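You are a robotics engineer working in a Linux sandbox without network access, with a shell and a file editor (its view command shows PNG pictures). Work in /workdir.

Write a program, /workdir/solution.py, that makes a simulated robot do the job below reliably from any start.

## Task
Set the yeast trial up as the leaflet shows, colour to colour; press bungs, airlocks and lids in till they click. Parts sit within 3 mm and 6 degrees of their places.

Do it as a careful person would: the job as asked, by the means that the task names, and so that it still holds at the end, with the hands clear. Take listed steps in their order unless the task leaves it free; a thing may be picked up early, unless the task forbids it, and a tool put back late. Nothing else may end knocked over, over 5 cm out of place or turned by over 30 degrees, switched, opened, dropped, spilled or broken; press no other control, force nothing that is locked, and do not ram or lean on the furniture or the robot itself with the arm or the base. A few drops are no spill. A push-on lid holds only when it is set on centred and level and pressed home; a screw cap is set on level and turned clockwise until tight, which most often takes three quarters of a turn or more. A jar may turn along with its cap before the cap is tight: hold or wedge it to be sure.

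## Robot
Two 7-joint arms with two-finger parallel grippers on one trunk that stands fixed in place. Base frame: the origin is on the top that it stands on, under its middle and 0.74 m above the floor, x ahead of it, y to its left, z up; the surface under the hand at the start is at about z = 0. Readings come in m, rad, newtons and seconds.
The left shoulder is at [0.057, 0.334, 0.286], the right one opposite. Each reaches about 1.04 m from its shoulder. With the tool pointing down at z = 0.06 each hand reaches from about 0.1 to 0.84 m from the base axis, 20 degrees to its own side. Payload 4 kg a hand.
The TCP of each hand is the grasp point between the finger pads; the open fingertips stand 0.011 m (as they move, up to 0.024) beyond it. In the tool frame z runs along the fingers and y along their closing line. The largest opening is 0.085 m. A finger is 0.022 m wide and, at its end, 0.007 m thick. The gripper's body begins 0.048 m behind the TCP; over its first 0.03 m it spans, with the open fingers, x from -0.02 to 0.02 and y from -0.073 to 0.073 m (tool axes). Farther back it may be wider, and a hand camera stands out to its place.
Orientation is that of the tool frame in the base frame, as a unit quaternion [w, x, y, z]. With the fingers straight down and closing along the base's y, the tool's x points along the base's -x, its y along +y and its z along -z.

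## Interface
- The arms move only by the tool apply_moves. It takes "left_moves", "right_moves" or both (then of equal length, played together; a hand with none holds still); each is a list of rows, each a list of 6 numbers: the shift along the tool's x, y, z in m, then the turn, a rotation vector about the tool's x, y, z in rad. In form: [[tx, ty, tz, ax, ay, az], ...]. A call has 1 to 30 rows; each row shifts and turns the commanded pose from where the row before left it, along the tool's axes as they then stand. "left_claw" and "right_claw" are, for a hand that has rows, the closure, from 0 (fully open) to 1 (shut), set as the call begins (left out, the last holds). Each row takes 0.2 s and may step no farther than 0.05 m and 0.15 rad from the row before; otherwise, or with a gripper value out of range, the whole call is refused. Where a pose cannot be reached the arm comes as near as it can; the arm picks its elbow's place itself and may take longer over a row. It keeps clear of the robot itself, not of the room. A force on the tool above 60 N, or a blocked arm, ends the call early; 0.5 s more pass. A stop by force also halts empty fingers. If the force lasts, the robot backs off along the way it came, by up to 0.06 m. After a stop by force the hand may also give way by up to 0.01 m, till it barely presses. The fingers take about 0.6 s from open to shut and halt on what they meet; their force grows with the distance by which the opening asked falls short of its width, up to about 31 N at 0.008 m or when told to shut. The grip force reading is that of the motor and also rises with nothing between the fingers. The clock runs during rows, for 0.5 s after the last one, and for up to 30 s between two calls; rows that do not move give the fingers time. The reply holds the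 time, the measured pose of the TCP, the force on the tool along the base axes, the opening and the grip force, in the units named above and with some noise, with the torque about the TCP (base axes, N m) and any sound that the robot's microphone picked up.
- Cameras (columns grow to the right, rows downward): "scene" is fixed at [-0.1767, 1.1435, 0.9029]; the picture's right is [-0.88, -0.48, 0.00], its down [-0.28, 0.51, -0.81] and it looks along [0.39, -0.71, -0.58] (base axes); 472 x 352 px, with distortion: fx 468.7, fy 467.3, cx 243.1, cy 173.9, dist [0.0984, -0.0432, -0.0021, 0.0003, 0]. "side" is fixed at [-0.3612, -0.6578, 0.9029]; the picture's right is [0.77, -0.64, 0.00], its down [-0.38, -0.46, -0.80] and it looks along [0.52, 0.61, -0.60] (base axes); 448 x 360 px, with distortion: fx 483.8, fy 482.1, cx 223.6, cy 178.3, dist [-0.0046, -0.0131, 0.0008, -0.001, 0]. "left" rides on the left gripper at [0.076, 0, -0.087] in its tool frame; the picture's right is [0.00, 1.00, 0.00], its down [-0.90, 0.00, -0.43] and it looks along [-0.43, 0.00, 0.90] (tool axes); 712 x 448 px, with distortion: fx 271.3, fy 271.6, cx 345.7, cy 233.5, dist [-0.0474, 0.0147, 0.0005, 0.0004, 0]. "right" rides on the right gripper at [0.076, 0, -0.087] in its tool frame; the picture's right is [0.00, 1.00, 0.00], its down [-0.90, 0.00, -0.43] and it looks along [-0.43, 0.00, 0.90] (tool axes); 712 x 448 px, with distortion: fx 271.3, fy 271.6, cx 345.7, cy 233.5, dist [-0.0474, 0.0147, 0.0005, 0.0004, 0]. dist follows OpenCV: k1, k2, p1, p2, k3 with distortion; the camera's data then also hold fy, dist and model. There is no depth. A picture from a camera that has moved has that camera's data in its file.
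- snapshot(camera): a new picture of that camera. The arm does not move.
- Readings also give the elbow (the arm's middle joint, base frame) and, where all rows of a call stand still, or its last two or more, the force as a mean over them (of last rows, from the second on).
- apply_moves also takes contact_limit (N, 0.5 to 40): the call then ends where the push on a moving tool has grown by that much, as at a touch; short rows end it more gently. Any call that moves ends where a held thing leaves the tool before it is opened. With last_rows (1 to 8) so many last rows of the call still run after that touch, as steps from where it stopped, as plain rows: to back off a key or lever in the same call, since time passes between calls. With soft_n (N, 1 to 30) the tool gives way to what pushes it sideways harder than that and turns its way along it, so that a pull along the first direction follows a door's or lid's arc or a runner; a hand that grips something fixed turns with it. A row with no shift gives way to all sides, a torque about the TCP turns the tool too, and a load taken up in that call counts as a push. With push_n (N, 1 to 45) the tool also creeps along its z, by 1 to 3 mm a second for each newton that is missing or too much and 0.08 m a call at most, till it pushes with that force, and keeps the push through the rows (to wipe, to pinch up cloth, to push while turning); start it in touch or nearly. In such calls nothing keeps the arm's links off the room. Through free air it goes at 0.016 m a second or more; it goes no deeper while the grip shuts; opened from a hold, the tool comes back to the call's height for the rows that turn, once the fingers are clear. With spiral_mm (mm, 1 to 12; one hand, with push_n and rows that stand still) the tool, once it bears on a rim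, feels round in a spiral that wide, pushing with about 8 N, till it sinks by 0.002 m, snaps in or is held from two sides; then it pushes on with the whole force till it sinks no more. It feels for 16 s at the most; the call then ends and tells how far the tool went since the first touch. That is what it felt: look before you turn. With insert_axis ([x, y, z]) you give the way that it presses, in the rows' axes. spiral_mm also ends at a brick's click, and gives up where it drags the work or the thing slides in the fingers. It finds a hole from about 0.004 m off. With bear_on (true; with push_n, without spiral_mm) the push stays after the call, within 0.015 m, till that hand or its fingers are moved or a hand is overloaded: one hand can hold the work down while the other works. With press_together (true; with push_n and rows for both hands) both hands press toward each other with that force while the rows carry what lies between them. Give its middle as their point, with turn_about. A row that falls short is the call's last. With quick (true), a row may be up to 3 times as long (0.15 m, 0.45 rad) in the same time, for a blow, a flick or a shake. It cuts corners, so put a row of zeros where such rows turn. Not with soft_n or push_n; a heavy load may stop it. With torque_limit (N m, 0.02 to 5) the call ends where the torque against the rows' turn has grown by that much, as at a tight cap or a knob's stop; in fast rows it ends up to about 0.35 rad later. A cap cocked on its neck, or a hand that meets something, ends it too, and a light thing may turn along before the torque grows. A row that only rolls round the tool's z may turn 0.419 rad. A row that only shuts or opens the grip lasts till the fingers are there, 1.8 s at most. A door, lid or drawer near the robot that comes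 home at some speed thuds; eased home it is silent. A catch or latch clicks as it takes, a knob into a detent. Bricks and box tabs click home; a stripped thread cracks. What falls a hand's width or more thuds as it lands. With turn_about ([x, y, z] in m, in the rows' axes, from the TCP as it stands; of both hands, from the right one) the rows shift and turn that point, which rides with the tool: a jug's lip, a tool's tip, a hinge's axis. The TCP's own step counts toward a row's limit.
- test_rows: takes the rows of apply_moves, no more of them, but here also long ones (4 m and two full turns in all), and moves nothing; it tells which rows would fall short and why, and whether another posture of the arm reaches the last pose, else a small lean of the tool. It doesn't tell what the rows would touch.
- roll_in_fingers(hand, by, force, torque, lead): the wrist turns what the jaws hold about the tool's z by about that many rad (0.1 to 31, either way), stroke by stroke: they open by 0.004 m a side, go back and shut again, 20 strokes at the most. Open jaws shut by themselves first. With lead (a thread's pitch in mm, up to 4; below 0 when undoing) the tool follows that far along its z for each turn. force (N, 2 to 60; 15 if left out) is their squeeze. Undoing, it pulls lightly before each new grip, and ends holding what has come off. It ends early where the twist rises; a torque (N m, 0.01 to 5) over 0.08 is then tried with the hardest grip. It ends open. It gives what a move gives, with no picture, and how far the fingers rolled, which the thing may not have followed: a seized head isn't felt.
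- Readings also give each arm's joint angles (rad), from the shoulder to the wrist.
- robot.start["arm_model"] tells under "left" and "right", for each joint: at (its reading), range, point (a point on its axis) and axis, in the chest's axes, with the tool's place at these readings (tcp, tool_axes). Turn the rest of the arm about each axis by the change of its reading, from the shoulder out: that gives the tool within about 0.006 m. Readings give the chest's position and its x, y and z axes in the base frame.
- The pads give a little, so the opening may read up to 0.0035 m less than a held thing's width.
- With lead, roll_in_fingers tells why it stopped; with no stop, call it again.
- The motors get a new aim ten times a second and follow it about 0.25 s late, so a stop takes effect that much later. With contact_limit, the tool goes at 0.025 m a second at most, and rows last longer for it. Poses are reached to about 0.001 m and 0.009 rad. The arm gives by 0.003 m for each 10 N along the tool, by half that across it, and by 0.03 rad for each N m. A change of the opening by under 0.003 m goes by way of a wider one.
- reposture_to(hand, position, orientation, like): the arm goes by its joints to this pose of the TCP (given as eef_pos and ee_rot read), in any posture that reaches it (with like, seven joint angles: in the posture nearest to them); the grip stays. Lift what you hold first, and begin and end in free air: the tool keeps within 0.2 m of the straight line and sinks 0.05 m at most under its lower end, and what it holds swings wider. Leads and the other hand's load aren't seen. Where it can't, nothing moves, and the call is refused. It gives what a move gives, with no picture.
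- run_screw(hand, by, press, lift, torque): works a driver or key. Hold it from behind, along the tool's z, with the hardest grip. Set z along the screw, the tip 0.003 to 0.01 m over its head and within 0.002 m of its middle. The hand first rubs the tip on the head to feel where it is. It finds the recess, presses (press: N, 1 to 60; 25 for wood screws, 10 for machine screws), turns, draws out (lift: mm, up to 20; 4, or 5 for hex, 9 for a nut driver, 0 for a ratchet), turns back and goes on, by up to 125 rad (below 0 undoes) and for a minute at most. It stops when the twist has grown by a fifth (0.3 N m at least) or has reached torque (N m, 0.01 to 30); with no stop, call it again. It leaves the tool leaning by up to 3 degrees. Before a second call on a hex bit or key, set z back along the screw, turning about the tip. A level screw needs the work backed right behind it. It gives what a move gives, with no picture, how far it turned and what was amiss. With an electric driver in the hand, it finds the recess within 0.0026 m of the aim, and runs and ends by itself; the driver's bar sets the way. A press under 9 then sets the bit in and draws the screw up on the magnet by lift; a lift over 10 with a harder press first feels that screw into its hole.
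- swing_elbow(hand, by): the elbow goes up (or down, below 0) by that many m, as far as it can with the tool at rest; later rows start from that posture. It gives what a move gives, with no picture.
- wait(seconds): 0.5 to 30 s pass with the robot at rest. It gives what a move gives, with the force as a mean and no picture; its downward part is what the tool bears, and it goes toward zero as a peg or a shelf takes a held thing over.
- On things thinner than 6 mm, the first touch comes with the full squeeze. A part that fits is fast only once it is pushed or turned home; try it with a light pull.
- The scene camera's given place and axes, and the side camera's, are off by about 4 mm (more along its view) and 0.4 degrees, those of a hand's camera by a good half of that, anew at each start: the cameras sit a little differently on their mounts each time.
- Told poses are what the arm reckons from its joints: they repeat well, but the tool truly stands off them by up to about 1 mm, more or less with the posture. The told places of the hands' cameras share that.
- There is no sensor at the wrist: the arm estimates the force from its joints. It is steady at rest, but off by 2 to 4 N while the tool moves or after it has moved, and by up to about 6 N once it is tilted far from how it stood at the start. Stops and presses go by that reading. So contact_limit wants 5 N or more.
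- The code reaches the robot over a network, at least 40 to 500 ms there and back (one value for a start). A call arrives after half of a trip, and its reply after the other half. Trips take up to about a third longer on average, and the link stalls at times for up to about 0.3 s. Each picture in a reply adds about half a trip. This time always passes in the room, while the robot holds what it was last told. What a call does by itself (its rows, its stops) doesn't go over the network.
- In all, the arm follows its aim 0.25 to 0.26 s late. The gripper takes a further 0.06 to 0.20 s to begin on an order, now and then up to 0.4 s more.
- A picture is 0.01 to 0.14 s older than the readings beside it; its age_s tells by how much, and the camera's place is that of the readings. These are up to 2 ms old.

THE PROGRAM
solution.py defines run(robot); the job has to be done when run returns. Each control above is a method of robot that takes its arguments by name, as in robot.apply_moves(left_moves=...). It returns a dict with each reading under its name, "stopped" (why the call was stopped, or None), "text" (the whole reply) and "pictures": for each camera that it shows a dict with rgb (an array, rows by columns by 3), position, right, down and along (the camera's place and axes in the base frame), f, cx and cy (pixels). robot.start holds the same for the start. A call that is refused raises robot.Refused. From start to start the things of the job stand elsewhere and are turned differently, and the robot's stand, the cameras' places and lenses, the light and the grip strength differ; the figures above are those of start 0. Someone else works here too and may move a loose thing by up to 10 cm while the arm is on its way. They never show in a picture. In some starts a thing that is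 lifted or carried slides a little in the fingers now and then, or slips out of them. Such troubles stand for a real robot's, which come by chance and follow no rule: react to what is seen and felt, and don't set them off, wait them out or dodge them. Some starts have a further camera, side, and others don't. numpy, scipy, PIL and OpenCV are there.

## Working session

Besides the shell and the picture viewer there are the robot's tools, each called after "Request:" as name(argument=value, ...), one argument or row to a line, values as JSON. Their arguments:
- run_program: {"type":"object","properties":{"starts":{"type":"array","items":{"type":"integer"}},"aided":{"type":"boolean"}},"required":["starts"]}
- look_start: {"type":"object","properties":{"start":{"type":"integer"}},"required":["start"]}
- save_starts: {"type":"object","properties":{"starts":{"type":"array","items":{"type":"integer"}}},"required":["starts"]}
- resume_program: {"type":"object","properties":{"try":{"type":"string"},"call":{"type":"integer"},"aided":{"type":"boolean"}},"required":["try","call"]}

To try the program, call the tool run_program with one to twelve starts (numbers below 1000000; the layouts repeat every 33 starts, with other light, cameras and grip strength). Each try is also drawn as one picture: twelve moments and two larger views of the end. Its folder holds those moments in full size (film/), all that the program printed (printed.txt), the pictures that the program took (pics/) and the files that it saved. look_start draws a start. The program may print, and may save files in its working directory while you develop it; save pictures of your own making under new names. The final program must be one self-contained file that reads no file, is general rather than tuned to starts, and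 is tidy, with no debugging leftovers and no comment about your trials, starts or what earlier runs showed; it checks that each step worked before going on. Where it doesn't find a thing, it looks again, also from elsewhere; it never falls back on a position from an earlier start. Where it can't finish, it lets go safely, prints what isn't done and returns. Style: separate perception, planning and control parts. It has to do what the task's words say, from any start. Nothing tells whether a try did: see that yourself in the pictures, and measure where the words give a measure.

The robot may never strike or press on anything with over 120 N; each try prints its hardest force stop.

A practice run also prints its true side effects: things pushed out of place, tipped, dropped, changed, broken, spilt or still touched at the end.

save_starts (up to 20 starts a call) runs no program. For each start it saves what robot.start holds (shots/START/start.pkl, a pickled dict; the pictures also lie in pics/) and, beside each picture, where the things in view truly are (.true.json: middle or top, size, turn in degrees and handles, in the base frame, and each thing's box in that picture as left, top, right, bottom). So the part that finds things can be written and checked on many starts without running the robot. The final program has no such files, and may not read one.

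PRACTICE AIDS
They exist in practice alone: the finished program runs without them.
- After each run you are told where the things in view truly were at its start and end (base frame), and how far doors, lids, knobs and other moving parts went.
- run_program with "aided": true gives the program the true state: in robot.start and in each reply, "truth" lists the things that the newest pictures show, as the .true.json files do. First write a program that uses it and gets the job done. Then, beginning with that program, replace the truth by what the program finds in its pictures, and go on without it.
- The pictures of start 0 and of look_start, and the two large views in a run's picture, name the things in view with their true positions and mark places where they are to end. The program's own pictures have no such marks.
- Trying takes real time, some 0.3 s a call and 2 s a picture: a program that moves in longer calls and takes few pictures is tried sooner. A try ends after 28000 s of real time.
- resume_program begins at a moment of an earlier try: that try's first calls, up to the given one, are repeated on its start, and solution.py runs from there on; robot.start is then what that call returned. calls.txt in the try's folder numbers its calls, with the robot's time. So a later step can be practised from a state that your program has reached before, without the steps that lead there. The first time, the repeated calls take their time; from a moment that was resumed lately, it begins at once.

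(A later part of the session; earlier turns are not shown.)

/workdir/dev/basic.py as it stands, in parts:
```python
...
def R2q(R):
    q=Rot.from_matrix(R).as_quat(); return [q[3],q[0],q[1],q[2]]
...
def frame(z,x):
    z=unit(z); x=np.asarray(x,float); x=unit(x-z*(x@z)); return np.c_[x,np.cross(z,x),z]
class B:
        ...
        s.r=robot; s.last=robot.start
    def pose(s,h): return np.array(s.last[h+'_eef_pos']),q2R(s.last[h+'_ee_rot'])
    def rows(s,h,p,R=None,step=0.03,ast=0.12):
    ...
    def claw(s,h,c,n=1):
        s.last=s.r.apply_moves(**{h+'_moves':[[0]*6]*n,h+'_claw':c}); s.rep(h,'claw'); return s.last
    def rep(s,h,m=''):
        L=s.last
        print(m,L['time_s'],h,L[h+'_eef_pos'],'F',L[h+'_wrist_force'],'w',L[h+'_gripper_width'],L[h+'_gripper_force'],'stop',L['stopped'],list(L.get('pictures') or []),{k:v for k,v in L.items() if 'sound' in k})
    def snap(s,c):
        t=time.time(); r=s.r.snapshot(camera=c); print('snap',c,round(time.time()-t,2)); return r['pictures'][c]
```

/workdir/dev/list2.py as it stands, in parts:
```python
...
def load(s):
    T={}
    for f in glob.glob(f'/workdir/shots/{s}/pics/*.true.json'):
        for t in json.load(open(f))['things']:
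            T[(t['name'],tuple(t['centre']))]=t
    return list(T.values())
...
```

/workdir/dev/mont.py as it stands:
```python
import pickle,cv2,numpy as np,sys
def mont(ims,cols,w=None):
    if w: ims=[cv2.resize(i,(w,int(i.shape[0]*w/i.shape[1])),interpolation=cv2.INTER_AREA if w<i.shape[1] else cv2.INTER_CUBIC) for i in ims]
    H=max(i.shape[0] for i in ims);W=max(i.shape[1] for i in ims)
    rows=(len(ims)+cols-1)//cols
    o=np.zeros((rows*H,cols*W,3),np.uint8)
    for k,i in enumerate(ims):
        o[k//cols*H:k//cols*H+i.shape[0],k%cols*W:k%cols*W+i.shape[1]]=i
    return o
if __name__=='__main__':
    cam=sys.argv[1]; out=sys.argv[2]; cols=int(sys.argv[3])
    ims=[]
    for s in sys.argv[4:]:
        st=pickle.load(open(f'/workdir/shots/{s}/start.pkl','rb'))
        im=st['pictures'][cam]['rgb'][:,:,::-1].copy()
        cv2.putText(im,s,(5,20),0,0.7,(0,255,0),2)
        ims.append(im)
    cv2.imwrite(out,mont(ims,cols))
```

View /workdir/dev/l009.png

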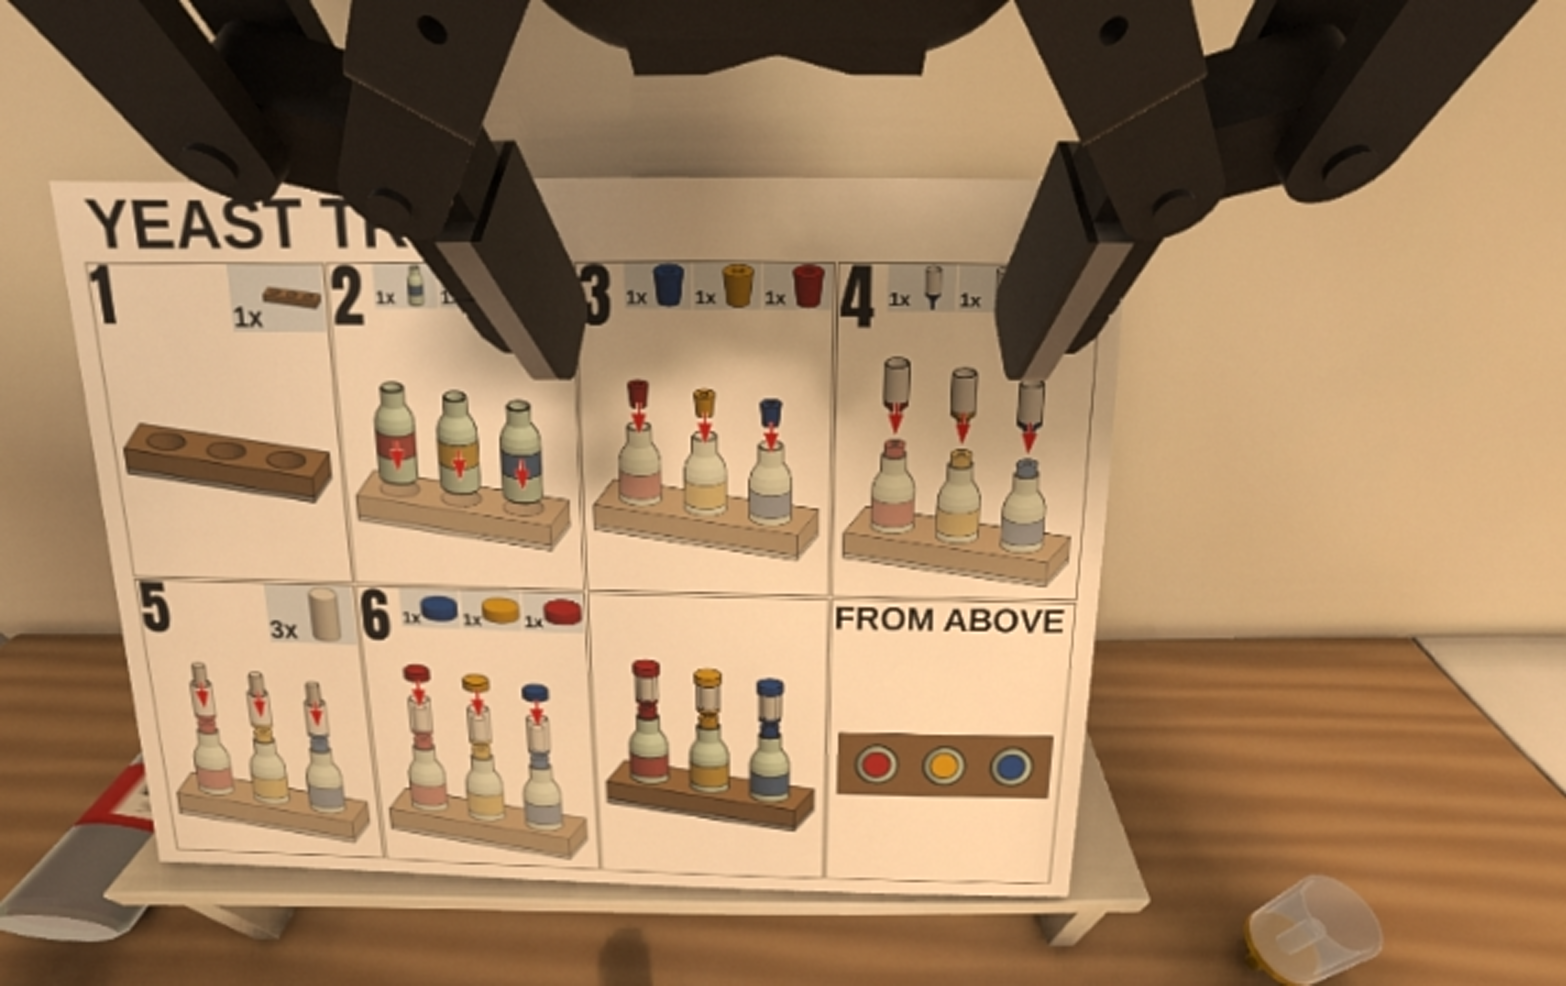

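View /workdir/dev/l011.png

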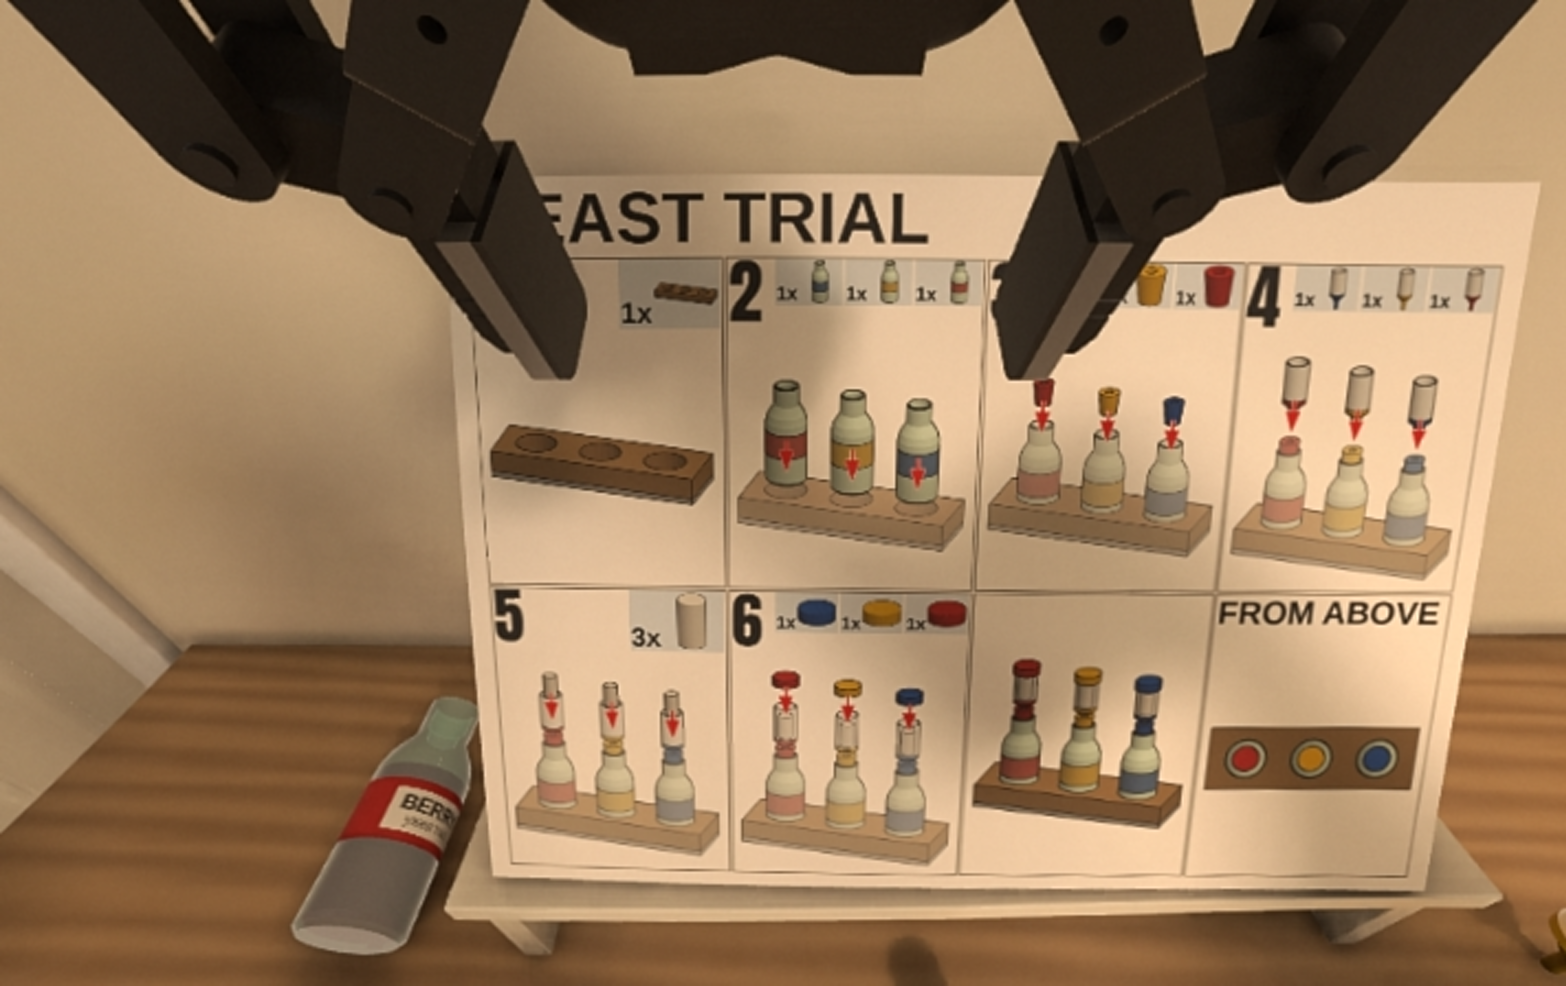

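View /workdir/runs/003_start0/film.png

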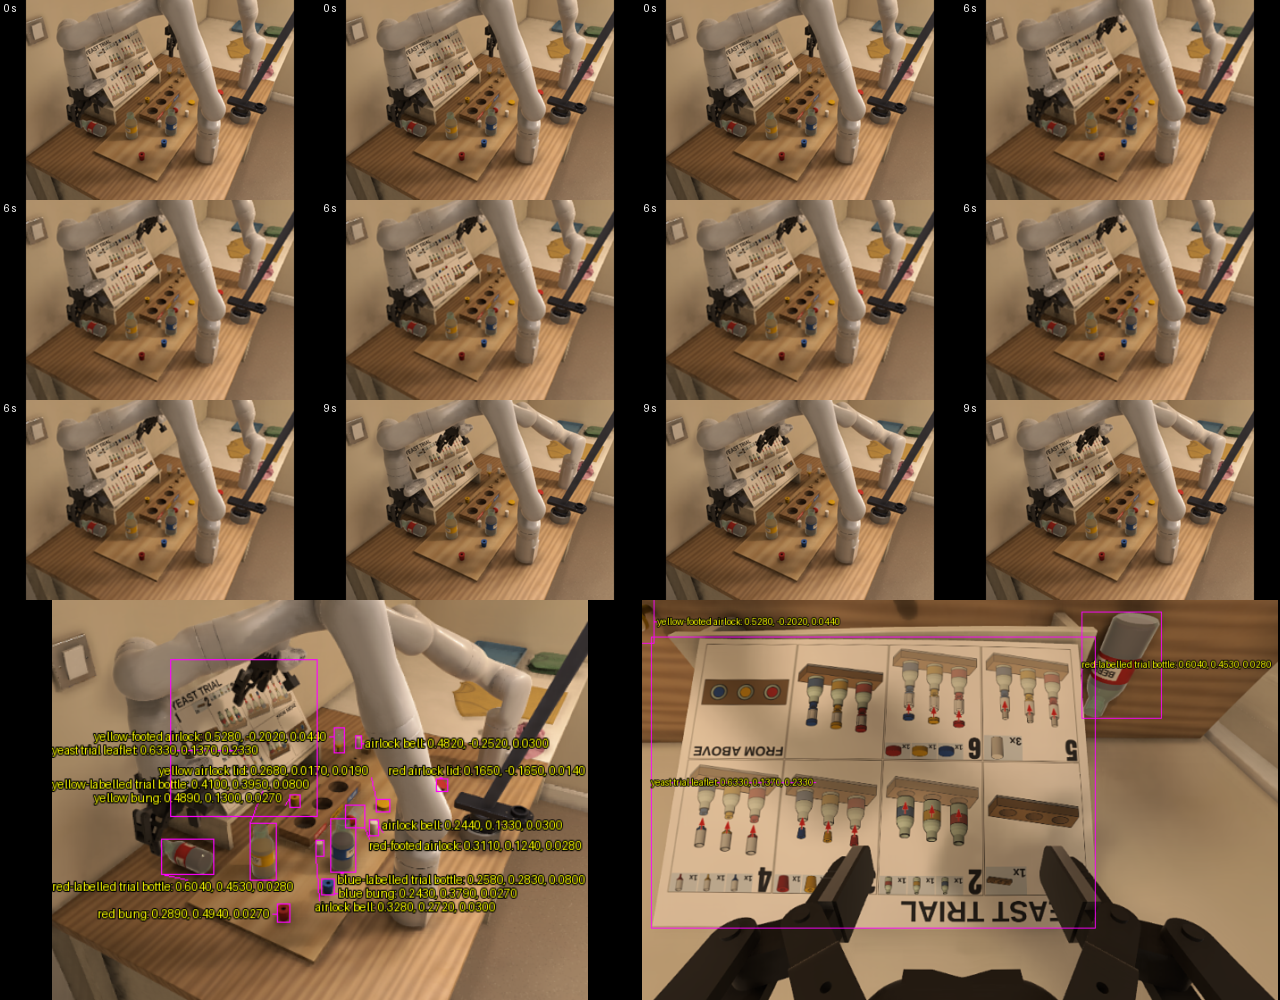

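```bash
cd /workdir; cat > dev/kin.py <<'E'
import numpy as np
from scipy.spatial.transform import Rotation as Rot
def skew(a): return np.array([[0,-a[2],a[1]],[a[2],0,-a[0]],[-a[1],a[0],0]])
class Kin:
    def __init__(s,start,h):
        m=start['arm_model'][h]; c=np.array(start['chest position']); A=np.array(start['chest axes']).T
        s.at=np.array(m['at']); s.lo,s.hi=np.array(m['range']).T
        s.pt=np.array(m['point'])@A.T+c; s.ax=np.array(m['axis'])@A.T; s.ax/=np.linalg.norm(s.ax,axis=1)[:,None]
        s.tcp=A@np.array(m['tcp'])+c; s.R=Rot.from_matrix(A@np.array(m['tool_axes']).T).as_matrix()
        s.K=np.array([skew(a) for a in s.ax]); s.K2=s.K@s.K
    def fk(s,q):
        q=np.atleast_2d(q); n=len(q); d=q-s.at
        R=np.broadcast_to(np.eye(3),(n,3,3)); t=np.zeros((n,3)); P=np.empty((n,7,3)); Z=np.empty((n,7,3))
        for i in range(7):
            P[:,i]=R@s.pt[i]+t; Z[:,i]=R@s.ax[i]
            R=R@(np.eye(3)+np.sin(d[:,i])[:,None,None]*s.K[i]+(1-np.cos(d[:,i]))[:,None,None]*s.K2[i])
            t=P[:,i]-R@s.pt[i]
        return R@s.tcp+t,R@s.R,P,Z
    def jac(s,p,P,Z): return np.concatenate([np.cross(Z,p[:,None]-P),Z],2).transpose(0,2,1)
    def ik(s,q,p,R,it=30,lam=0.03):
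        q=np.atleast_2d(q).astype(float).copy()
        for _ in range(it):
            p1,R1,P,Z=s.fk(q); e=np.c_[p-p1,Rot.from_matrix(R@R1.transpose(0,2,1)).as_rotvec()]
            J=s.jac(p1,P,Z); dq=(J.transpose(0,2,1)@np.linalg.solve(J@J.transpose(0,2,1)+lam**2*np.eye(6),e[...,None]))[...,0]
            dq*=np.minimum(1,0.4/(np.abs(dq).max(1,keepdims=True)+1e-9)); q=np.clip(q+dq,s.lo,s.hi)
        return q,np.linalg.norm(e,axis=1)
E
cat > solution.py <<'E'
import sys,os,pickle
sys.path.insert(0,'/workdir/dev')
from basic import *
from kin import *
def run(robot):
    b=B(robot); log=[]
    K={h:Kin(robot.start,h) for h in('left','right')}
    def go(h,p,R=None,**k):
        q0=b.last[h+'_joint angles']; rows=b.rows(h,p,R,k.get('step',.03),k.get('ast',.12)); p0=b.pose(h)
        b.go(h,p,R,**k); q=b.last[h+'_joint angles']; print('   q',q)
        log.append((h,q0,p0,rows,q,b.pose(h)))
    def rp(h,p,R,like=None):
        t=time.time(); t0=b.last['time_s']; q0=b.last[h+'_joint angles']
        try:
            a=dict(like=[float(v) for v in like]) if like is not None else {}
            b.last=robot.reposture_to(hand=h,position=[float(v) for v in p],orientation=[float(v) for v in R2q(R)],**a)
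            print('reposture',round(time.time()-t,1),'sim',round(b.last['time_s']-t0,1),q0,'->',b.last[h+'_joint angles'],'like',np.round(like,3) if like is not None else None,b.last[h+'_eef_pos'],b.last['stopped']); print(b.last['text'].split('\n')[0], '|', b.last['text'].split('\n')[-1])
        except robot.Refused as e: print('refused',e)
    D=frame([0,0,-1],[-1,0,0])
    # right gripper seen from the left camera
    go('right',[0.33,0.0,0.26],D)
    go('left',[0.33,0.25,0.42],frame([0,-1,-0.55],[0,0,1])) if 0 else None
    R=frame([0,-1,-0.45],[0,0,1]); p=np.array([0.33,0.24,0.33])
    seeds=np.random.default_rng(0).uniform(K['left'].lo,K['left'].hi,(200,7))*0.7
    q,e=K['left'].ik(seeds,p,R,60); ok=e<1e-3; P=K['left'].fk(q)[2]; i=np.argmax(np.where(ok&(q[:,1]>0),P[:,3,2]-0.02*np.abs(q).sum(1),-9))
    rp('left',p,R,q[i]); b.snap('left')
    b.claw('right',1.0); b.snap('left'); b.snap('right')
    go('right',[0.33,0.0,0.26],frame([0,0,-1],[0,1,0])); b.snap('left')
    go('right',[0.33,0.0,0.26],D)
    go('right',[0.33,0.0,0.26],frame([0,0,-1],[0,1,0]))
    go('right',[0.33,0.0,0.26],frame([0,0,-1],[1,0.01,0]))
    go('right',[0.33,0.0,0.26],frame([0,0,-1],[0,-1,0]),claw=0); b.snap('left')
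    for c in (0.2,0.4,0.6,0.8,1.0):
        b.claw('right',c); b.snap('left'); b.snap('right')
    b.claw('right',0)
    Rl=frame([0,0,-1],[-1,0,0]); rp('left',[0.4,0.55,0.3],Rl,robot.start['left_joint angles'])
    # tilted moves to see how the elbow goes
    go('right',[0.35,-0.25,0.25],frame([0,0,-1],[1,0,0]))
    go('right',[0.35,-0.25,0.20],frame([0,0.7,-0.7],[0,1,0]))
    go('right',[0.35,-0.15,0.20],frame([0.7,0,-0.7],[1,0,0]))
    go('right',[0.35,-0.25,0.20],frame([0,-0.7,-0.7],[0,-1,0]))
    go('right',[0.35,-0.25,0.25],frame([0,0,-1],[1,0,0]))
    go('right',[0.35,-0.5,0.25],frame([0,0,-1],[1,0,0]),step=0.05)
    go('right',[0.35,0.1,0.25],frame([0,0,-1],[1,0,0]),step=0.049)
    b.last=robot.wait(seconds=1); b.rep('right'); print(b.last['right_joint angles'])
    q=np.array(b.last['right_joint angles']); q2,e=K['right'].ik(q+[0,0,0.5,0,0,0,0],np.array([0.35,-0.2,0.25]),frame([0,0,-1],[0,1,0]))
    rp('right',[0.35,-0.2,0.25],frame([0,0,-1],[0,1,0]),q2[0])
    go('right',[0.35,-0.2,0.26]); go('right',[0.35,-0.2,0.20]); go('right',[0.35,-0.2,0.3]); go('right',[0.35,0.0,0.3]); go('right',[0.35,-0.2,0.3])
    pickle.dump((log,robot.start),open('log.pkl','wb'))
E
```

```text
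(no output)
```

Request:
run_program(
  starts=[0],
)

```text
start 0: the program ran to its end; ended at 84 s after 44 calls; force stops 0; side effects: none; picture: runs/004_start0/film.png
truly, at the start (base frame, m): red-labelled trial bottle middle [0.604, 0.453, 0.028], turned 91.0 degrees; airlock bell middle [0.328, 0.272, 0.03], turned 174.0 degrees; yellow-labelled trial bottle middle [0.41, 0.395, 0.08], turned 154.0 degrees; airlock bell middle [0.244, 0.133, 0.03], turned 8.0 degrees; blue-labelled trial bottle middle [0.258, 0.283, 0.08], turned 103.0 degrees; airlock bell middle [0.482, -0.252, 0.03], turned -56.0 degrees; red bung middle [0.289, 0.494, 0.027], turned -143.0 degrees; red-footed airlock middle [0.311, 0.124, 0.028], turned 5.0 degrees; red airlock lid middle [0.165, -0.165, 0.014], turned -152.0 degrees; yellow bung middle [0.489, 0.13, 0.027], turned -39.0 degrees; yellow-footed airlock middle [0.528, -0.202, 0.044], turned 95.0 degrees; yellow airlock lid middle [0.268, 0.017, 0.019], turned 57.0 degrees; blue bung middle [0.243, 0.379, 0.027], turned 23.0 degrees; blue-footed airlock middle [0.235, -0.102, 0.028], turned 175.0 degrees; blue airlock lid middle [0.168, -0.041, 0.015], turned 128.0 degrees; bottle holder middle [0.4, 0.13, 0.031], turned -90.0 degrees
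truly, at the end (base frame, m): red-labelled trial bottle middle [0.604, 0.453, 0.028], turned 91.0 degrees; airlock bell middle [0.328, 0.272, 0.03], turned 174.0 degrees; yellow-labelled trial bottle middle [0.41, 0.395, 0.08], turned 154.0 degrees; airlock bell middle [0.244, 0.133, 0.03], turned 8.0 degrees; blue-labelled trial bottle middle [0.258, 0.283, 0.08], turned 103.0 degrees; airlock bell middle [0.482, -0.252, 0.03], turned -56.0 degrees; red bung middle [0.289, 0.494, 0.027], turned -143.0 degrees; red-footed airlock middle [0.311, 0.124, 0.028], turned 5.0 degrees; red airlock lid middle [0.165, -0.165, 0.014], turned -152.0 degrees; yellow bung middle [0.489, 0.13, 0.027], turned -39.0 degrees; yellow-footed airlock middle [0.528, -0.202, 0.044], turned 95.0 degrees; yellow airlock lid middle [0.268, 0.017, 0.019], turned 57.0 degrees; blue bung middle [0.243, 0.379, 0.027], turned 23.0 degrees; blue-footed airlock middle [0.235, -0.102, 0.028], turned 175.0 degrees; blue airlock lid middle [0.168, -0.041, 0.015], turned 128.0 degrees; bottle holder middle [0.4, 0.13, 0.031], turned -90.0 degrees
5, 1.606, -0.052, 1.299, -2.508] like [-0.588  0.38   0.169  1.428 -0.065  1.34  -2.377] [0.3996, 0.5502, 0.3] None
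time_s: 48.9 | chest axes: [[1.0, 0.0, 0.0], [0.0, 1.0, 0.0], [0.0, 0.0, 1.0]]
go 14 rows 3.6s 52.4 right [0.3496, -0.2505, 0.2495] F [0.1, 0.7, -1.8] w 0.0852 0.0 stop None [] {}
   q [1.105, 0.054, 0.901, 2.023, -0.052, 1.091, -0.18]
go 15 rows 2.5s 56.0 right [0.3499, -0.2496, 0.1996] F [-1.2, -1.6, -2.0] w 0.0852 0.1 stop None [] {}
   q [1.749, -0.876, 1.7, 2.225, 0.112, 0.782, 1.504]
go 14 rows 2.2s 57.5 right [0.3509, -0.2211, 0.2006] F [0.1, -1.5, -2.9] w 0.0852 0.1 stop None [] {}
   q [1.607, -0.696, 1.569, 2.527, -0.08, 0.281, 1.283]
go 23 rows 1.2s 58.5 right [0.3513, -0.2218, 0.2004] F [0.3, -3.1, -2.5] w 0.0852 0.1 stop None [] {}
   q [1.609, -0.74, 1.531, 2.531, 0.126, 0.272, 1.058]
go 12 rows 2.2s 61.4 right [0.3498, -0.25, 0.2503] F [1.6, 0.9, -1.4] w 0.0852 0.0 stop None [] {}
   q [0.986, 0.045, 0.766, 2.021, -0.04, 1.087, -0.201]
go 6 rows 2.7s 64.0 right [0.3494, -0.4997, 0.2507] F [-0.7, 0.7, -1.3] w 0.0852 0.2 stop None [] {}
   q [0.391, 0.201, 1.101, 1.934, -0.197, 1.126, 0.784]
go 13 rows 3.2s 68.0 right [0.3495, 0.0991, 0.2473] F [-0.4, 1.3, -0.7] w 0.0852 0.1 stop None [] {}
   q [1.299, 0.574, 0.56, 1.333, -0.302, 1.319, -0.733]
 69.5 right [0.3496, 0.0991, 0.2473] F [0.0, 1.4, 0.0] w 0.0852 0.1 stop None [] {}
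[1.299, 0.574, 0.562, 1.335, -0.302, 1.319, -0.733]
reposture 5.4 sim 7.2 [1.299, 0.574, 0.562, 1.335, -0.302, 1.319, -0.733] -> [1.028, 0.093, 0.672, 1.976, -0.068, 1.093, 1.239] like [ 1.094  0.097  0.746  1.977 -0.074  1.095  1.254] [0.3501, -0.1997, 0.2504] None
time_s: 76.7 | chest axes: [[1.0, 0.0, 0.0], [0.0, 1.0, 0.0], [0.0, 0.0, 1.0]]
go 1 rows 1.4s 77.5 right [0.3499, -0.1997, 0.2602] F [0.1, 0.8, -1.8] w 0.0852 0.1 stop None [] {}
   q [1.03, 0.077, 0.668, 1.957, -0.056, 1.124, 1.227]
go 3 rows 1.1s 78.6 right [0.3498, -0.2007, 0.1986] F [-0.7, 0.3, 0.2] w 0.0852 0.1 stop None [] {}
   q [1.037, 0.188, 0.728, 2.082, -0.157, 0.927, 1.353]
go 4 rows 1.3s 80.0 right [0.3496, -0.2007, 0.3007] F [1.1, -0.1, -2.6] w 0.0852 0.1 stop None [] {}
   q [1.08, 0.03, 0.695, 1.857, -0.023, 1.26, 1.196]
go 7 rows 2.0s 81.9 right [0.3497, 0.0009, 0.2994] F [0.6, -1.0, -1.8] w 0.0852 0.0 stop None [] {}
   q [1.278, 0.356, 0.614, 1.503, -0.204, 1.351, 0.923]
go 7 rows 2.5s 83.8 right [0.3505, -0.2009, 0.2995] F [0.9, 0.9, -0.7] w 0.0852 0.1 stop None [] {}
   q [1.061, 0.033, 0.681, 1.859, -0.026, 1.255, 1.199]
```

```bash
cd /workdir; head -60 runs/004_start0/printed.txt | cut -c1-260; ls runs/004_start0/pics | grep png; python3 - <<'E'
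import cv2,glob,sys
sys.path.insert(0,'dev')
from mont import mont
f=sorted(glob.glob('runs/004_start0/pics/*_left.png'))[1:]
cv2.imwrite('dev/a.png',mont([cv2.imread(x)[::-1,::-1] if 0 else cv2.imread(x) for x in f],3))
E
```

```text
go 3 rows 1.1s 1.2 right [0.3293, 0.0007, 0.2599] F [0.7, 0.2, -0.8] w 0.0852 0.1 stop None [] {}
   q [0.888, 0.323, 0.005, 1.623, -0.002, 1.194, 2.26]
reposture 9.9 sim 11.8 [-0.588, 0.38, 0.169, 1.426, -0.065, 1.342, -2.377] -> [-0.513, 0.284, 0.133, 2.119, 2.295, -1.655, -0.555] like [-0.502  0.286  0.147  2.116  2.295 -1.66  -0.552] [0.3299, 0.2397, 0.33] None
time_s: 13.0 | chest axes: [[1.0, 0.0, 0.0], [0.0, 1.0, 0.0], [0.0, 0.0, 1.0]]
snap left 2.35
claw 14.7 right [0.3299, -0.0, 0.2599] F [1.0, 0.4, -0.4] w 0.0 25.4 stop None [] {}
snap left 1.34
snap right 1.23
go 14 rows 2.6s 18.2 right [0.3299, 0.0004, 0.2598] F [0.1, -0.1, -0.6] w 0.0 25.3 stop None [] {}
   q [1.094, 0.326, 0.288, 1.63, -0.098, 1.201, 0.784]
snap left 1.69
go 14 rows 3.2s 21.6 right [0.3302, 0.0001, 0.2599] F [-0.5, -0.9, -0.9] w 0.0 24.7 stop None [] {}
   q [0.897, 0.323, 0.021, 1.623, -0.007, 1.194, 2.271]
go 14 rows 3.0s 25.0 right [0.33, 0.0004, 0.2595] F [0.4, 1.3, -1.0] w 0.0 25.2 stop None [] {}
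   q [1.101, 0.33, 0.304, 1.627, -0.108, 1.206, 0.798]
go 14 rows 4.1s 28.4 right [0.3298, 0.0002, 0.2602] F [0.6, -0.1, -0.3] w 0.0 25.3 stop None [] {}
   q [1.325, 0.351, 0.609, 1.639, -0.209, 1.216, -0.67]
go 14 rows 2.8s 31.7 right [0.3292, 0.0005, 0.2601] F [0.2, 1.2, -0.5] w 0.0852 0.1 stop None [] {}
   q [1.574, 0.436, 1.005, 1.648, -0.38, 1.269, -2.065]
snap left 1.85
claw 32.9 right [0.3292, 0.0003, 0.26] F [-0.5, 0.8, -1.0] w 0.0684 0.0 stop None [] {}
snap left 1.15
snap right 1.62
claw 34.1 right [0.3292, 0.0004, 0.2599] F [-0.4, 0.0, -1.3] w 0.0512 0.1 stop None [] {}
snap left 1.14
snap right 1.05
claw 35.4 right [0.3292, 0.0004, 0.2599] F [0.5, 0.0, -1.7] w 0.0344 0.2 stop None [] {}
snap left 1.43
snap right 1.08
claw 36.5 right [0.3292, 0.0003, 0.2599] F [0.5, -0.1, -1.6] w 0.0172 0.0 stop None [] {}
snap left 1.05
snap right 1.0
claw 37.9 right [0.3292, 0.0003, 0.2598] F [0.4, 0.3, -1.2] w 0.0 22.6 stop None [] {}
snap left 1.36
snap right 1.03
claw 39.4 right [0.3291, 0.0003, 0.2597] F [-0.2, -0.4, -0.6] w 0.0852 0.1 stop None [] {}
reposture 6.6 sim 9.5 [-0.513, 0.284, 0.134, 2.119, 2.295, -1.655, -0.555] -> [-0.41, 0.243, 0.215, 1.606, -0.052, 1.299, -2.508] like [-0.588  0.38   0.169  1.428 -0.065  1.34  -2.377] [0.3996, 0.5502, 0.3] None
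time_s: 48.9 | chest axes: [[1.0, 0.0, 0.0], [0.0, 1.0, 0.0], [0.0, 0.0, 1.0]]
go 14 rows 3.6s 52.4 right [0.3496, -0.2505, 0.2495] F [0.1, 0.7, -1.8] w 0.0852 0.0 stop None [] {}
   q [1.105, 0.054, 0.901, 2.023, -0.052, 1.091, -0.18]
go 15 rows 2.5s 56.0 right [0.3499, -0.2496, 0.1996] F [-1.2, -1.6, -2.0] w 0.0852 0.1 stop None [] {}
   q [1.749, -0.876, 1.7, 2.225, 0.112, 0.782, 1.504]
go 14 rows 2.2s 57.5 right [0.3509, -0.2211, 0.2006] F [0.1, -1.5, -2.9] w 0.0852 0.1 stop None [] {}
   q [1.607, -0.696, 1.569, 2.527, -0.08, 0.281, 1.283]
go 23 rows 1.2s 58.5 right [0.3513, -0.2218, 0.2004] F [0.3, -3.1, -2.5] w 0.0852 0.1 stop None [] {}
   q [1.609, -0.74, 1.531, 2.531, 0.126, 0.272, 1.058]
go 12 rows 2.2s 61.4 right [0.3498, -0.25, 0.2503] F [1.6, 0.9, -1.4] w 0.0852 0.0 stop None [] {}
   q [0.986, 0.045, 0.766, 2.021, -0.04, 1.087, -0.201]
go 6 rows 2.7s 64.0 right [0.3494, -0.4997, 0.2507] F [-0.7, 0.7, -1.3] w 0.0852 0.2 stop None [] {}
   q [0.391, 0.201, 1.101, 1.934, -0.197, 1.126, 0.784]
go 13 rows 3.2s 68.0 right [0.3495, 0.0991, 0.2473] F [-0.4, 1.3, -0.7] w 0.0852 0.1 stop None [] {}
   q [1.299, 0.574, 0.56, 1.333, -0.302, 1.319, -0.733]
 69.5 right [0.3496, 0.0991, 0.2473] F [0.0, 1.4, 0.0] w 0.0852 0.1 stop None [] {}
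[1.299, 0.574, 0.562, 1.335, -0.302, 1.319, -0.733]
reposture 5.4 sim 7.2 [1.299, 0.574, 0.562, 1.335, -0.302, 1.319, -0.733] -> [1.028, 0.093, 0.672, 1.976, -0.068, 1.093, 1.239] like [ 1.094  0.097  0.746  1.977 -0.074  1.095  1.254] [0.3501, -0.1997, 0.2504] None
time_s: 76.7 | chest axes: [[1.0, 0.0, 0.0], [0.0, 1.0, 0.0], [0.0, 0.0, 1.0]]
go 1 rows 1.4s 77.5 right [0.3499, -0.1997, 0.2602] F [0.1, 0.8, -1.8] w 0.0852 0.1 stop None [] {}
   q [1.03, 0.077, 0.668, 1.957, -0.056, 1.124, 1.227]
go 3 rows 1.1s 78.6 right [0.3498, -0.2007, 0.1986] F [-0.7, 0.3, 0.2] w 0.0852 0.1 stop None [] {}
   q [1.037, 0.188, 0.728, 2.082, -0.157, 0.927, 1.353]
000_left.png
000_right.png
000_scene.png
000_side.png
004_left.png
006_left.png
007_right.png
010_left.png
017_left.png
019_left.png
020_right.png
022_left.png
023_right.png
025_left.png
026_right.png
028_left.png
029_right.png
032_left.png
033_right.png
```

View /workdir/dev/a.png

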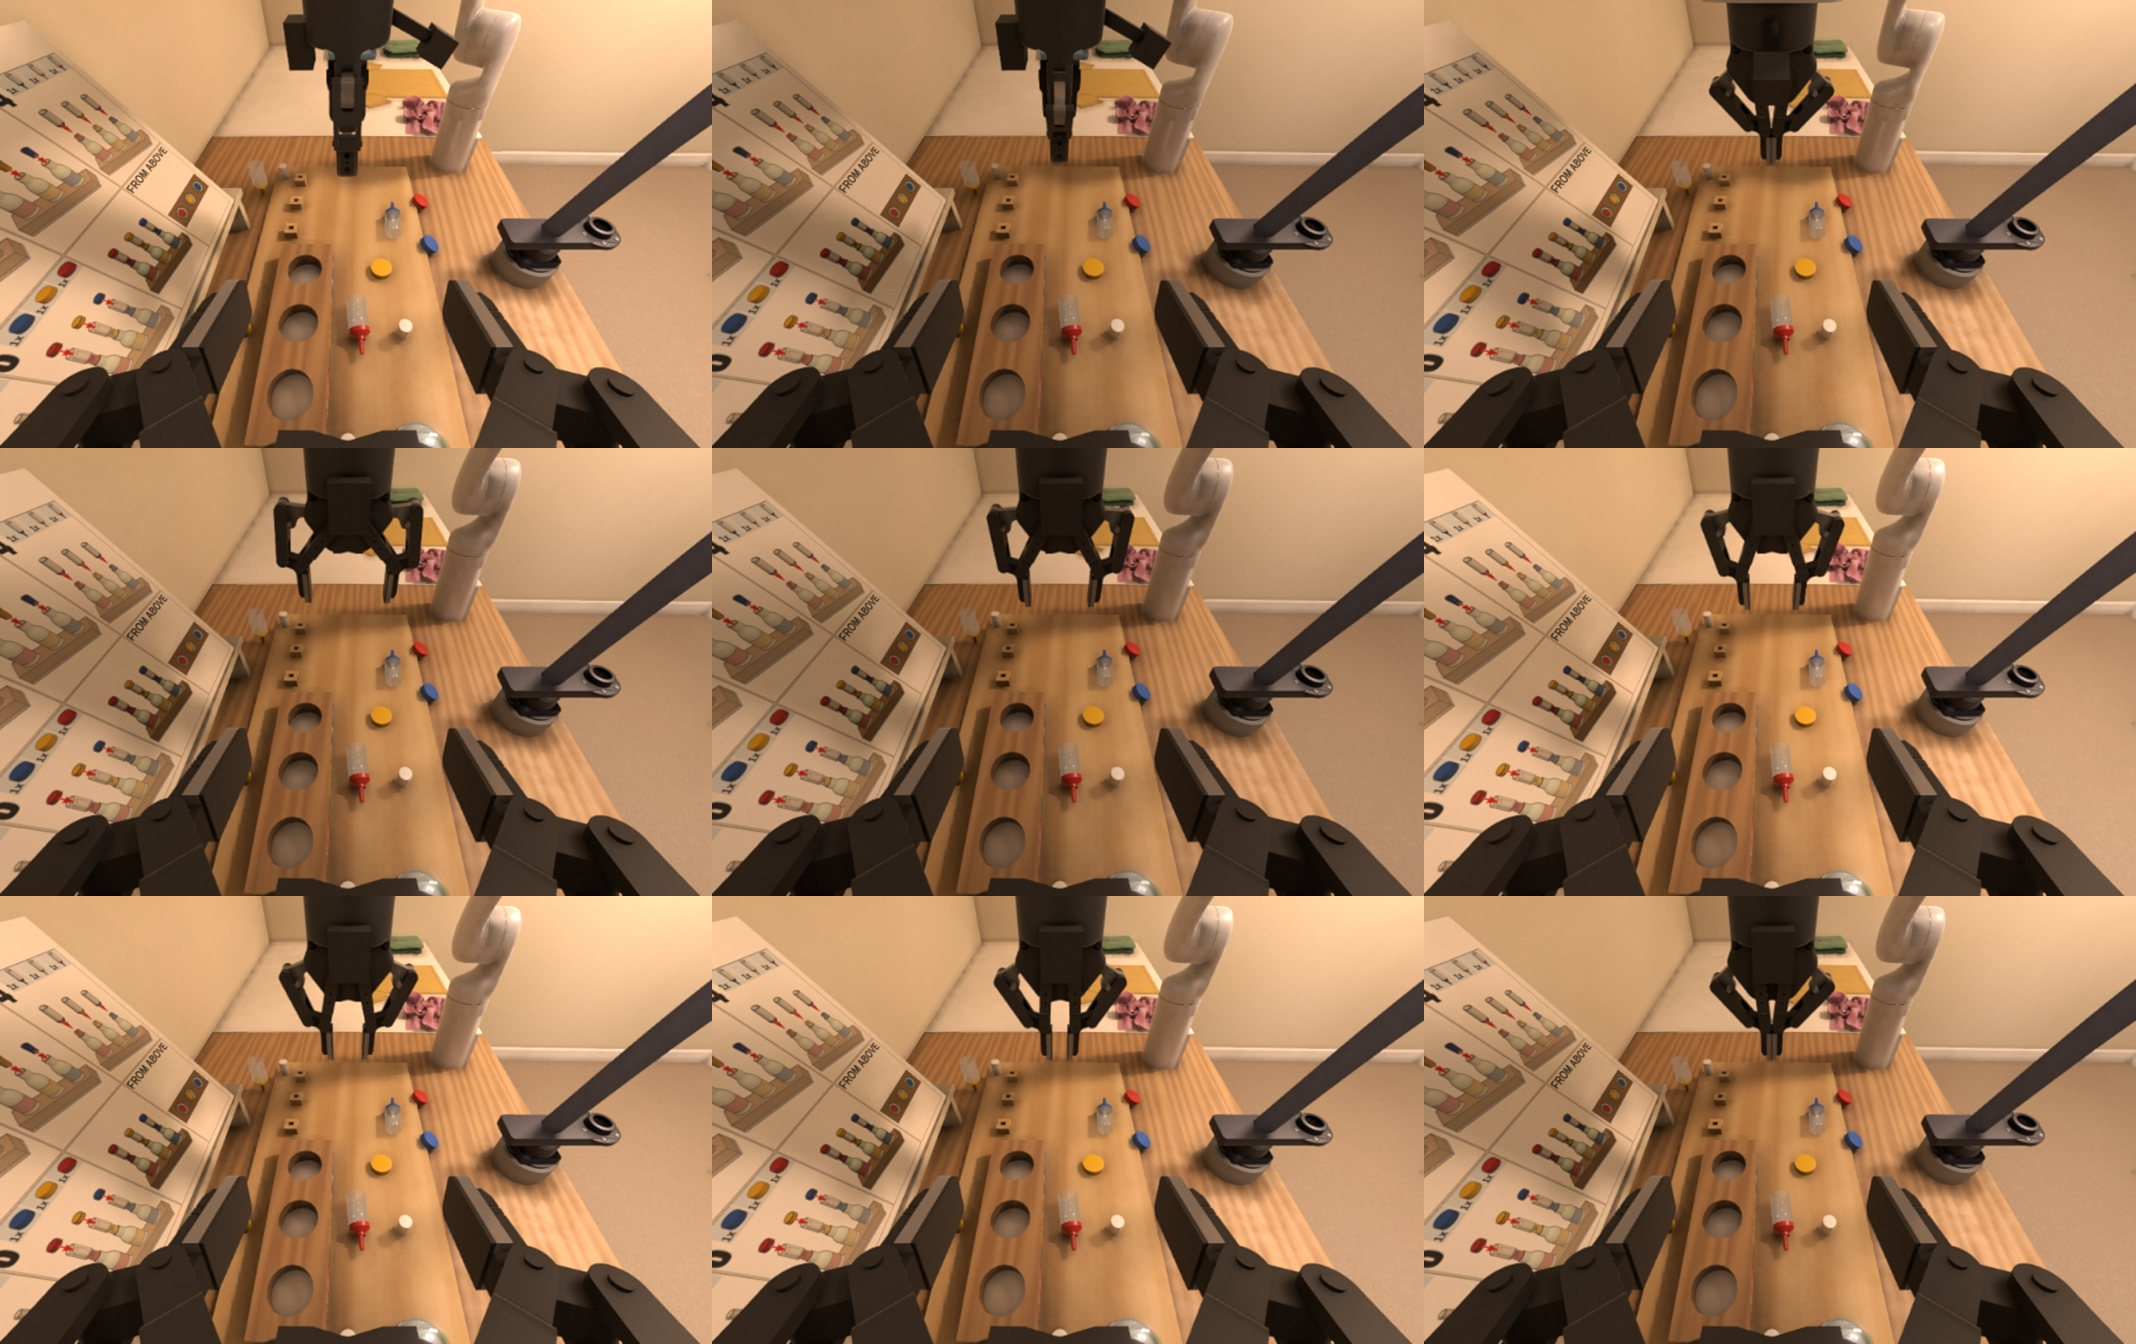

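```bash
cd /workdir; cat > dev/cam.py <<'E'
import numpy as np,cv2,json
class Cam:
    def __init__(s,d,rgb=None):
        s.p=np.array(d['position'],float); M=np.c_[d['right'],d['down'],d['along']]; u,_,v=np.linalg.svd(M); s.R=u@v
        s.f=np.array([d['f'],d.get('fy',d['f'])]); s.c=np.array([d['cx'],d['cy']]); s.d=np.array(d.get('dist',[0]*5),float); s.rgb=d.get('rgb',rgb)
    def proj(s,X):
        Y=(np.asarray(X,float)-s.p)@s.R; x=Y[...,0]/Y[...,2]; y=Y[...,1]/Y[...,2]; r2=x*x+y*y; k1,k2,p1,p2,k3=s.d
        g=1+k1*r2+k2*r2*r2+k3*r2**3
        return np.stack([x*g+2*p1*x*y+p2*(r2+2*x*x),y*g+p1*(r2+2*y*y)+2*p2*x*y],-1)*s.f+s.c
    def ray(s,uv):
        K=np.array([[s.f[0],0,s.c[0]],[0,s.f[1],s.c[1]],[0,0,1]])
        n=cv2.undistortPointsIter(np.array(uv,float).reshape(-1,1,2),K,s.d,None,None,(3,30,1e-9)).reshape(-1,2)
        return np.c_[n,np.ones(len(n))]@s.R.T
    def onz(s,uv,z):
        d=s.ray(uv); return s.p+d*((z-s.p[2])/d[:,2])[:,None]
def loadpic(p):
    return Cam(json.load(open(p.replace('.png','.json'))),cv2.imread(p)[:,:,::-1].copy())
def rectify(c,o,u,v,ur,vr,res=0.00025,grid=0.01,gain=1):
    a=np.arange(ur[0],ur[1],res); b=np.arange(vr[0],vr[1],res)
    X=np.array(o)+a[None,:,None]*np.array(u)+b[:,None,None]*np.array(v)
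    m=c.proj(X).astype(np.float32); im=cv2.remap(np.ascontiguousarray(c.rgb[:,:,::-1]),m[...,0],m[...,1],cv2.INTER_CUBIC)
    if gain!=1: im=(255*(im/255.)**(1/gain)).astype(np.uint8)
    if grid:
        ov=im.copy()
        for g in np.arange(np.ceil(ur[0]/grid),ur[1]/grid):
            x=int(round((g*grid-ur[0])/res)); cv2.line(ov,(x,0),(x,len(b)),(0,255,0) if g else (255,0,255),1)
        for g in np.arange(np.ceil(vr[0]/grid),vr[1]/grid):
            y=int(round((g*grid-vr[0])/res)); cv2.line(ov,(0,y),(len(a),y),(0,255,0) if g else (255,0,255),1)
        im=cv2.addWeighted(im,.7,ov,.3,0)
        k=max(1,int(round(36*res/grid)))
        for g in np.arange(np.ceil(ur[0]/grid),ur[1]/grid):
            if g%k==0: cv2.putText(im,str(int(round(g*grid*1000))),(int((g*grid-ur[0])/res)-8,10),0,.35,(255,255,255),1)
        for g in np.arange(np.ceil(vr[0]/grid),vr[1]/grid):
            if g%k==0: cv2.putText(im,str(int(round(g*grid*1000))),(0,int((g*grid-vr[0])/res)+3),0,.35,(255,255,255),1)
    return im
E
python3 - <<'E'
import sys; sys.path.insert(0,'/workdir/dev')
from cam import *; from mont import mont
P='/workdir/runs/004_start0/pics/'
ims=[]
for n in ('006','017','022','025','028','032'):
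    c=loadpic(P+n+'_left.png')
    ims.append(rectify(c,[0.33,0,0.26],[-1,0,0],[0,0,-1],(-.09,.11),(-.15,.03),0.0003,gain=1.8))
cv2.imwrite('/workdir/dev/a.png',mont(ims,3))
E
cat > dev/fitik.py <<'E'
import sys,pickle; sys.path.insert(0,'/workdir/dev')
from kin import *
log,st=pickle.load(open('/workdir/runs/004_start0/log.pkl','rb'))
K={h:Kin(st,h) for h in('left','right')}
np.set_printoptions(precision=3,suppress=True,linewidth=150)
for h,q0,(p0,R0),rows,q1,(p1,R1) in log:
    k=K[h]; q=np.array(q0); pf,Rf,_,_=k.fk(q); off=pf[0]-p0; p,R=pf[0],Rf[0]
    for r in rows:
        p=p+R@np.array(r[:3]); R=R@Rot.from_rotvec(r[3:]).as_matrix()
        q,e=k.ik(q,p,R,10,0.01)
    print(np.array(q1), 'pred-err',q[0]-q1,'fk off',off*1000)
E
python3 dev/fitik.py
```

```text
[ 0.888  0.323  0.005  1.623 -0.002  1.194  2.26 ] pred-err [ 0.006 -0.     0.012 -0.001 -0.003  0.001  0.007] fk off [0.271 0.107 0.473]
[ 1.094  0.326  0.288  1.63  -0.098  1.201  0.784] pred-err [ 0.011 -0.001  0.016  0.001 -0.005  0.     0.008] fk off [-0.151 -0.434  0.038]
[ 0.897  0.323  0.021  1.623 -0.007  1.194  2.271] pred-err [-0.024  0.001 -0.033 -0.001  0.011  0.003 -0.016] fk off [-0.334 -0.252 -0.196]
[ 1.101  0.33   0.304  1.627 -0.108  1.206  0.798] pred-err [ 0.016 -0.003  0.018  0.004 -0.002 -0.004  0.002] fk off [ 0.1    0.063 -0.006]
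[ 1.325  0.351  0.609  1.639 -0.209  1.216 -0.67 ] pred-err [ 0.007  0.004  0.016  0.    -0.009  0.004  0.017] fk off [ 0.087 -0.498 -0.275]
[ 1.574  0.436  1.005  1.648 -0.38   1.269 -2.065] pred-err [-0.017 -0.006 -0.023 -0.002  0.009 -0.003 -0.01 ] fk off [-0.002  0.265 -0.037]
[ 1.105  0.054  0.901  2.023 -0.052  1.091 -0.18 ] pred-err [ 0.035 -0.003  0.028 -0.     0.006 -0.003 -0.011] fk off [0.673 0.016 0.123]
[ 1.749 -0.876  1.7    2.225  0.112  0.782  1.504] pred-err [ 0.046  0.186  0.205 -0.002 -0.29   0.021  0.351] fk off [ 0.018 -0.337 -0.385]
[ 1.607 -0.696  1.569  2.527 -0.08   0.281  1.283] pred-err [-0.285  0.832 -1.42   0.004 -1.589 -0.978 -0.629] fk off [ 0.082 -0.381 -0.179]
[ 1.609 -0.74   1.531  2.531  0.126  0.272  1.058] pred-err [-1.001  1.273 -1.8   -0.64  -2.665 -1.723 -0.674] fk off [-0.145 -0.247 -0.283]
[ 0.986  0.045  0.766  2.021 -0.04   1.087 -0.201] pred-err [-0.02  -0.    -0.028  0.001  0.007 -0.001 -0.011] fk off [-0.33  -0.098 -0.128]
[ 0.391  0.201  1.101  1.934 -0.197  1.126  0.784] pred-err [ 0.013  0.006  0.02   0.    -0.011 -0.002  0.016] fk off [ 0.442 -0.002 -0.053]
[ 1.299  0.574  0.56   1.333 -0.302  1.319 -0.733] pred-err [ 0.019  0.007  0.04  -0.005 -0.023  0.012  0.015] fk off [-0.056 -0.121 -0.55 ]
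[ 1.03   0.077  0.668  1.957 -0.056  1.124  1.227] pred-err [ 0.003  0.002  0.003 -0.002 -0.001  0.001  0.   ] fk off [-0.284  0.227 -0.439]
[ 1.037  0.188  0.728  2.082 -0.157  0.927  1.353] pred-err [-0.048 -0.012 -0.059  0.003  0.016 -0.005 -0.029] fk off [-0.736 -0.654 -0.8  ]
[ 1.08   0.03   0.695  1.857 -0.023  1.26   1.196] pred-err [ 0.034  0.006  0.036 -0.002 -0.003  0.002  0.005] fk off [ 0.103  0.356 -0.039]
[ 1.278  0.356  0.614  1.503 -0.204  1.351  0.923] pred-err [-0.034 -0.012 -0.048  0.002  0.015 -0.006 -0.012] fk off [0.021 0.283 0.111]
[ 1.061  0.033  0.681  1.859 -0.026  1.255  1.199] pred-err [ 0.064  0.002  0.058 -0.     0.006  0.004 -0.008] fk off [-0.011 -0.237 -0.836]
```

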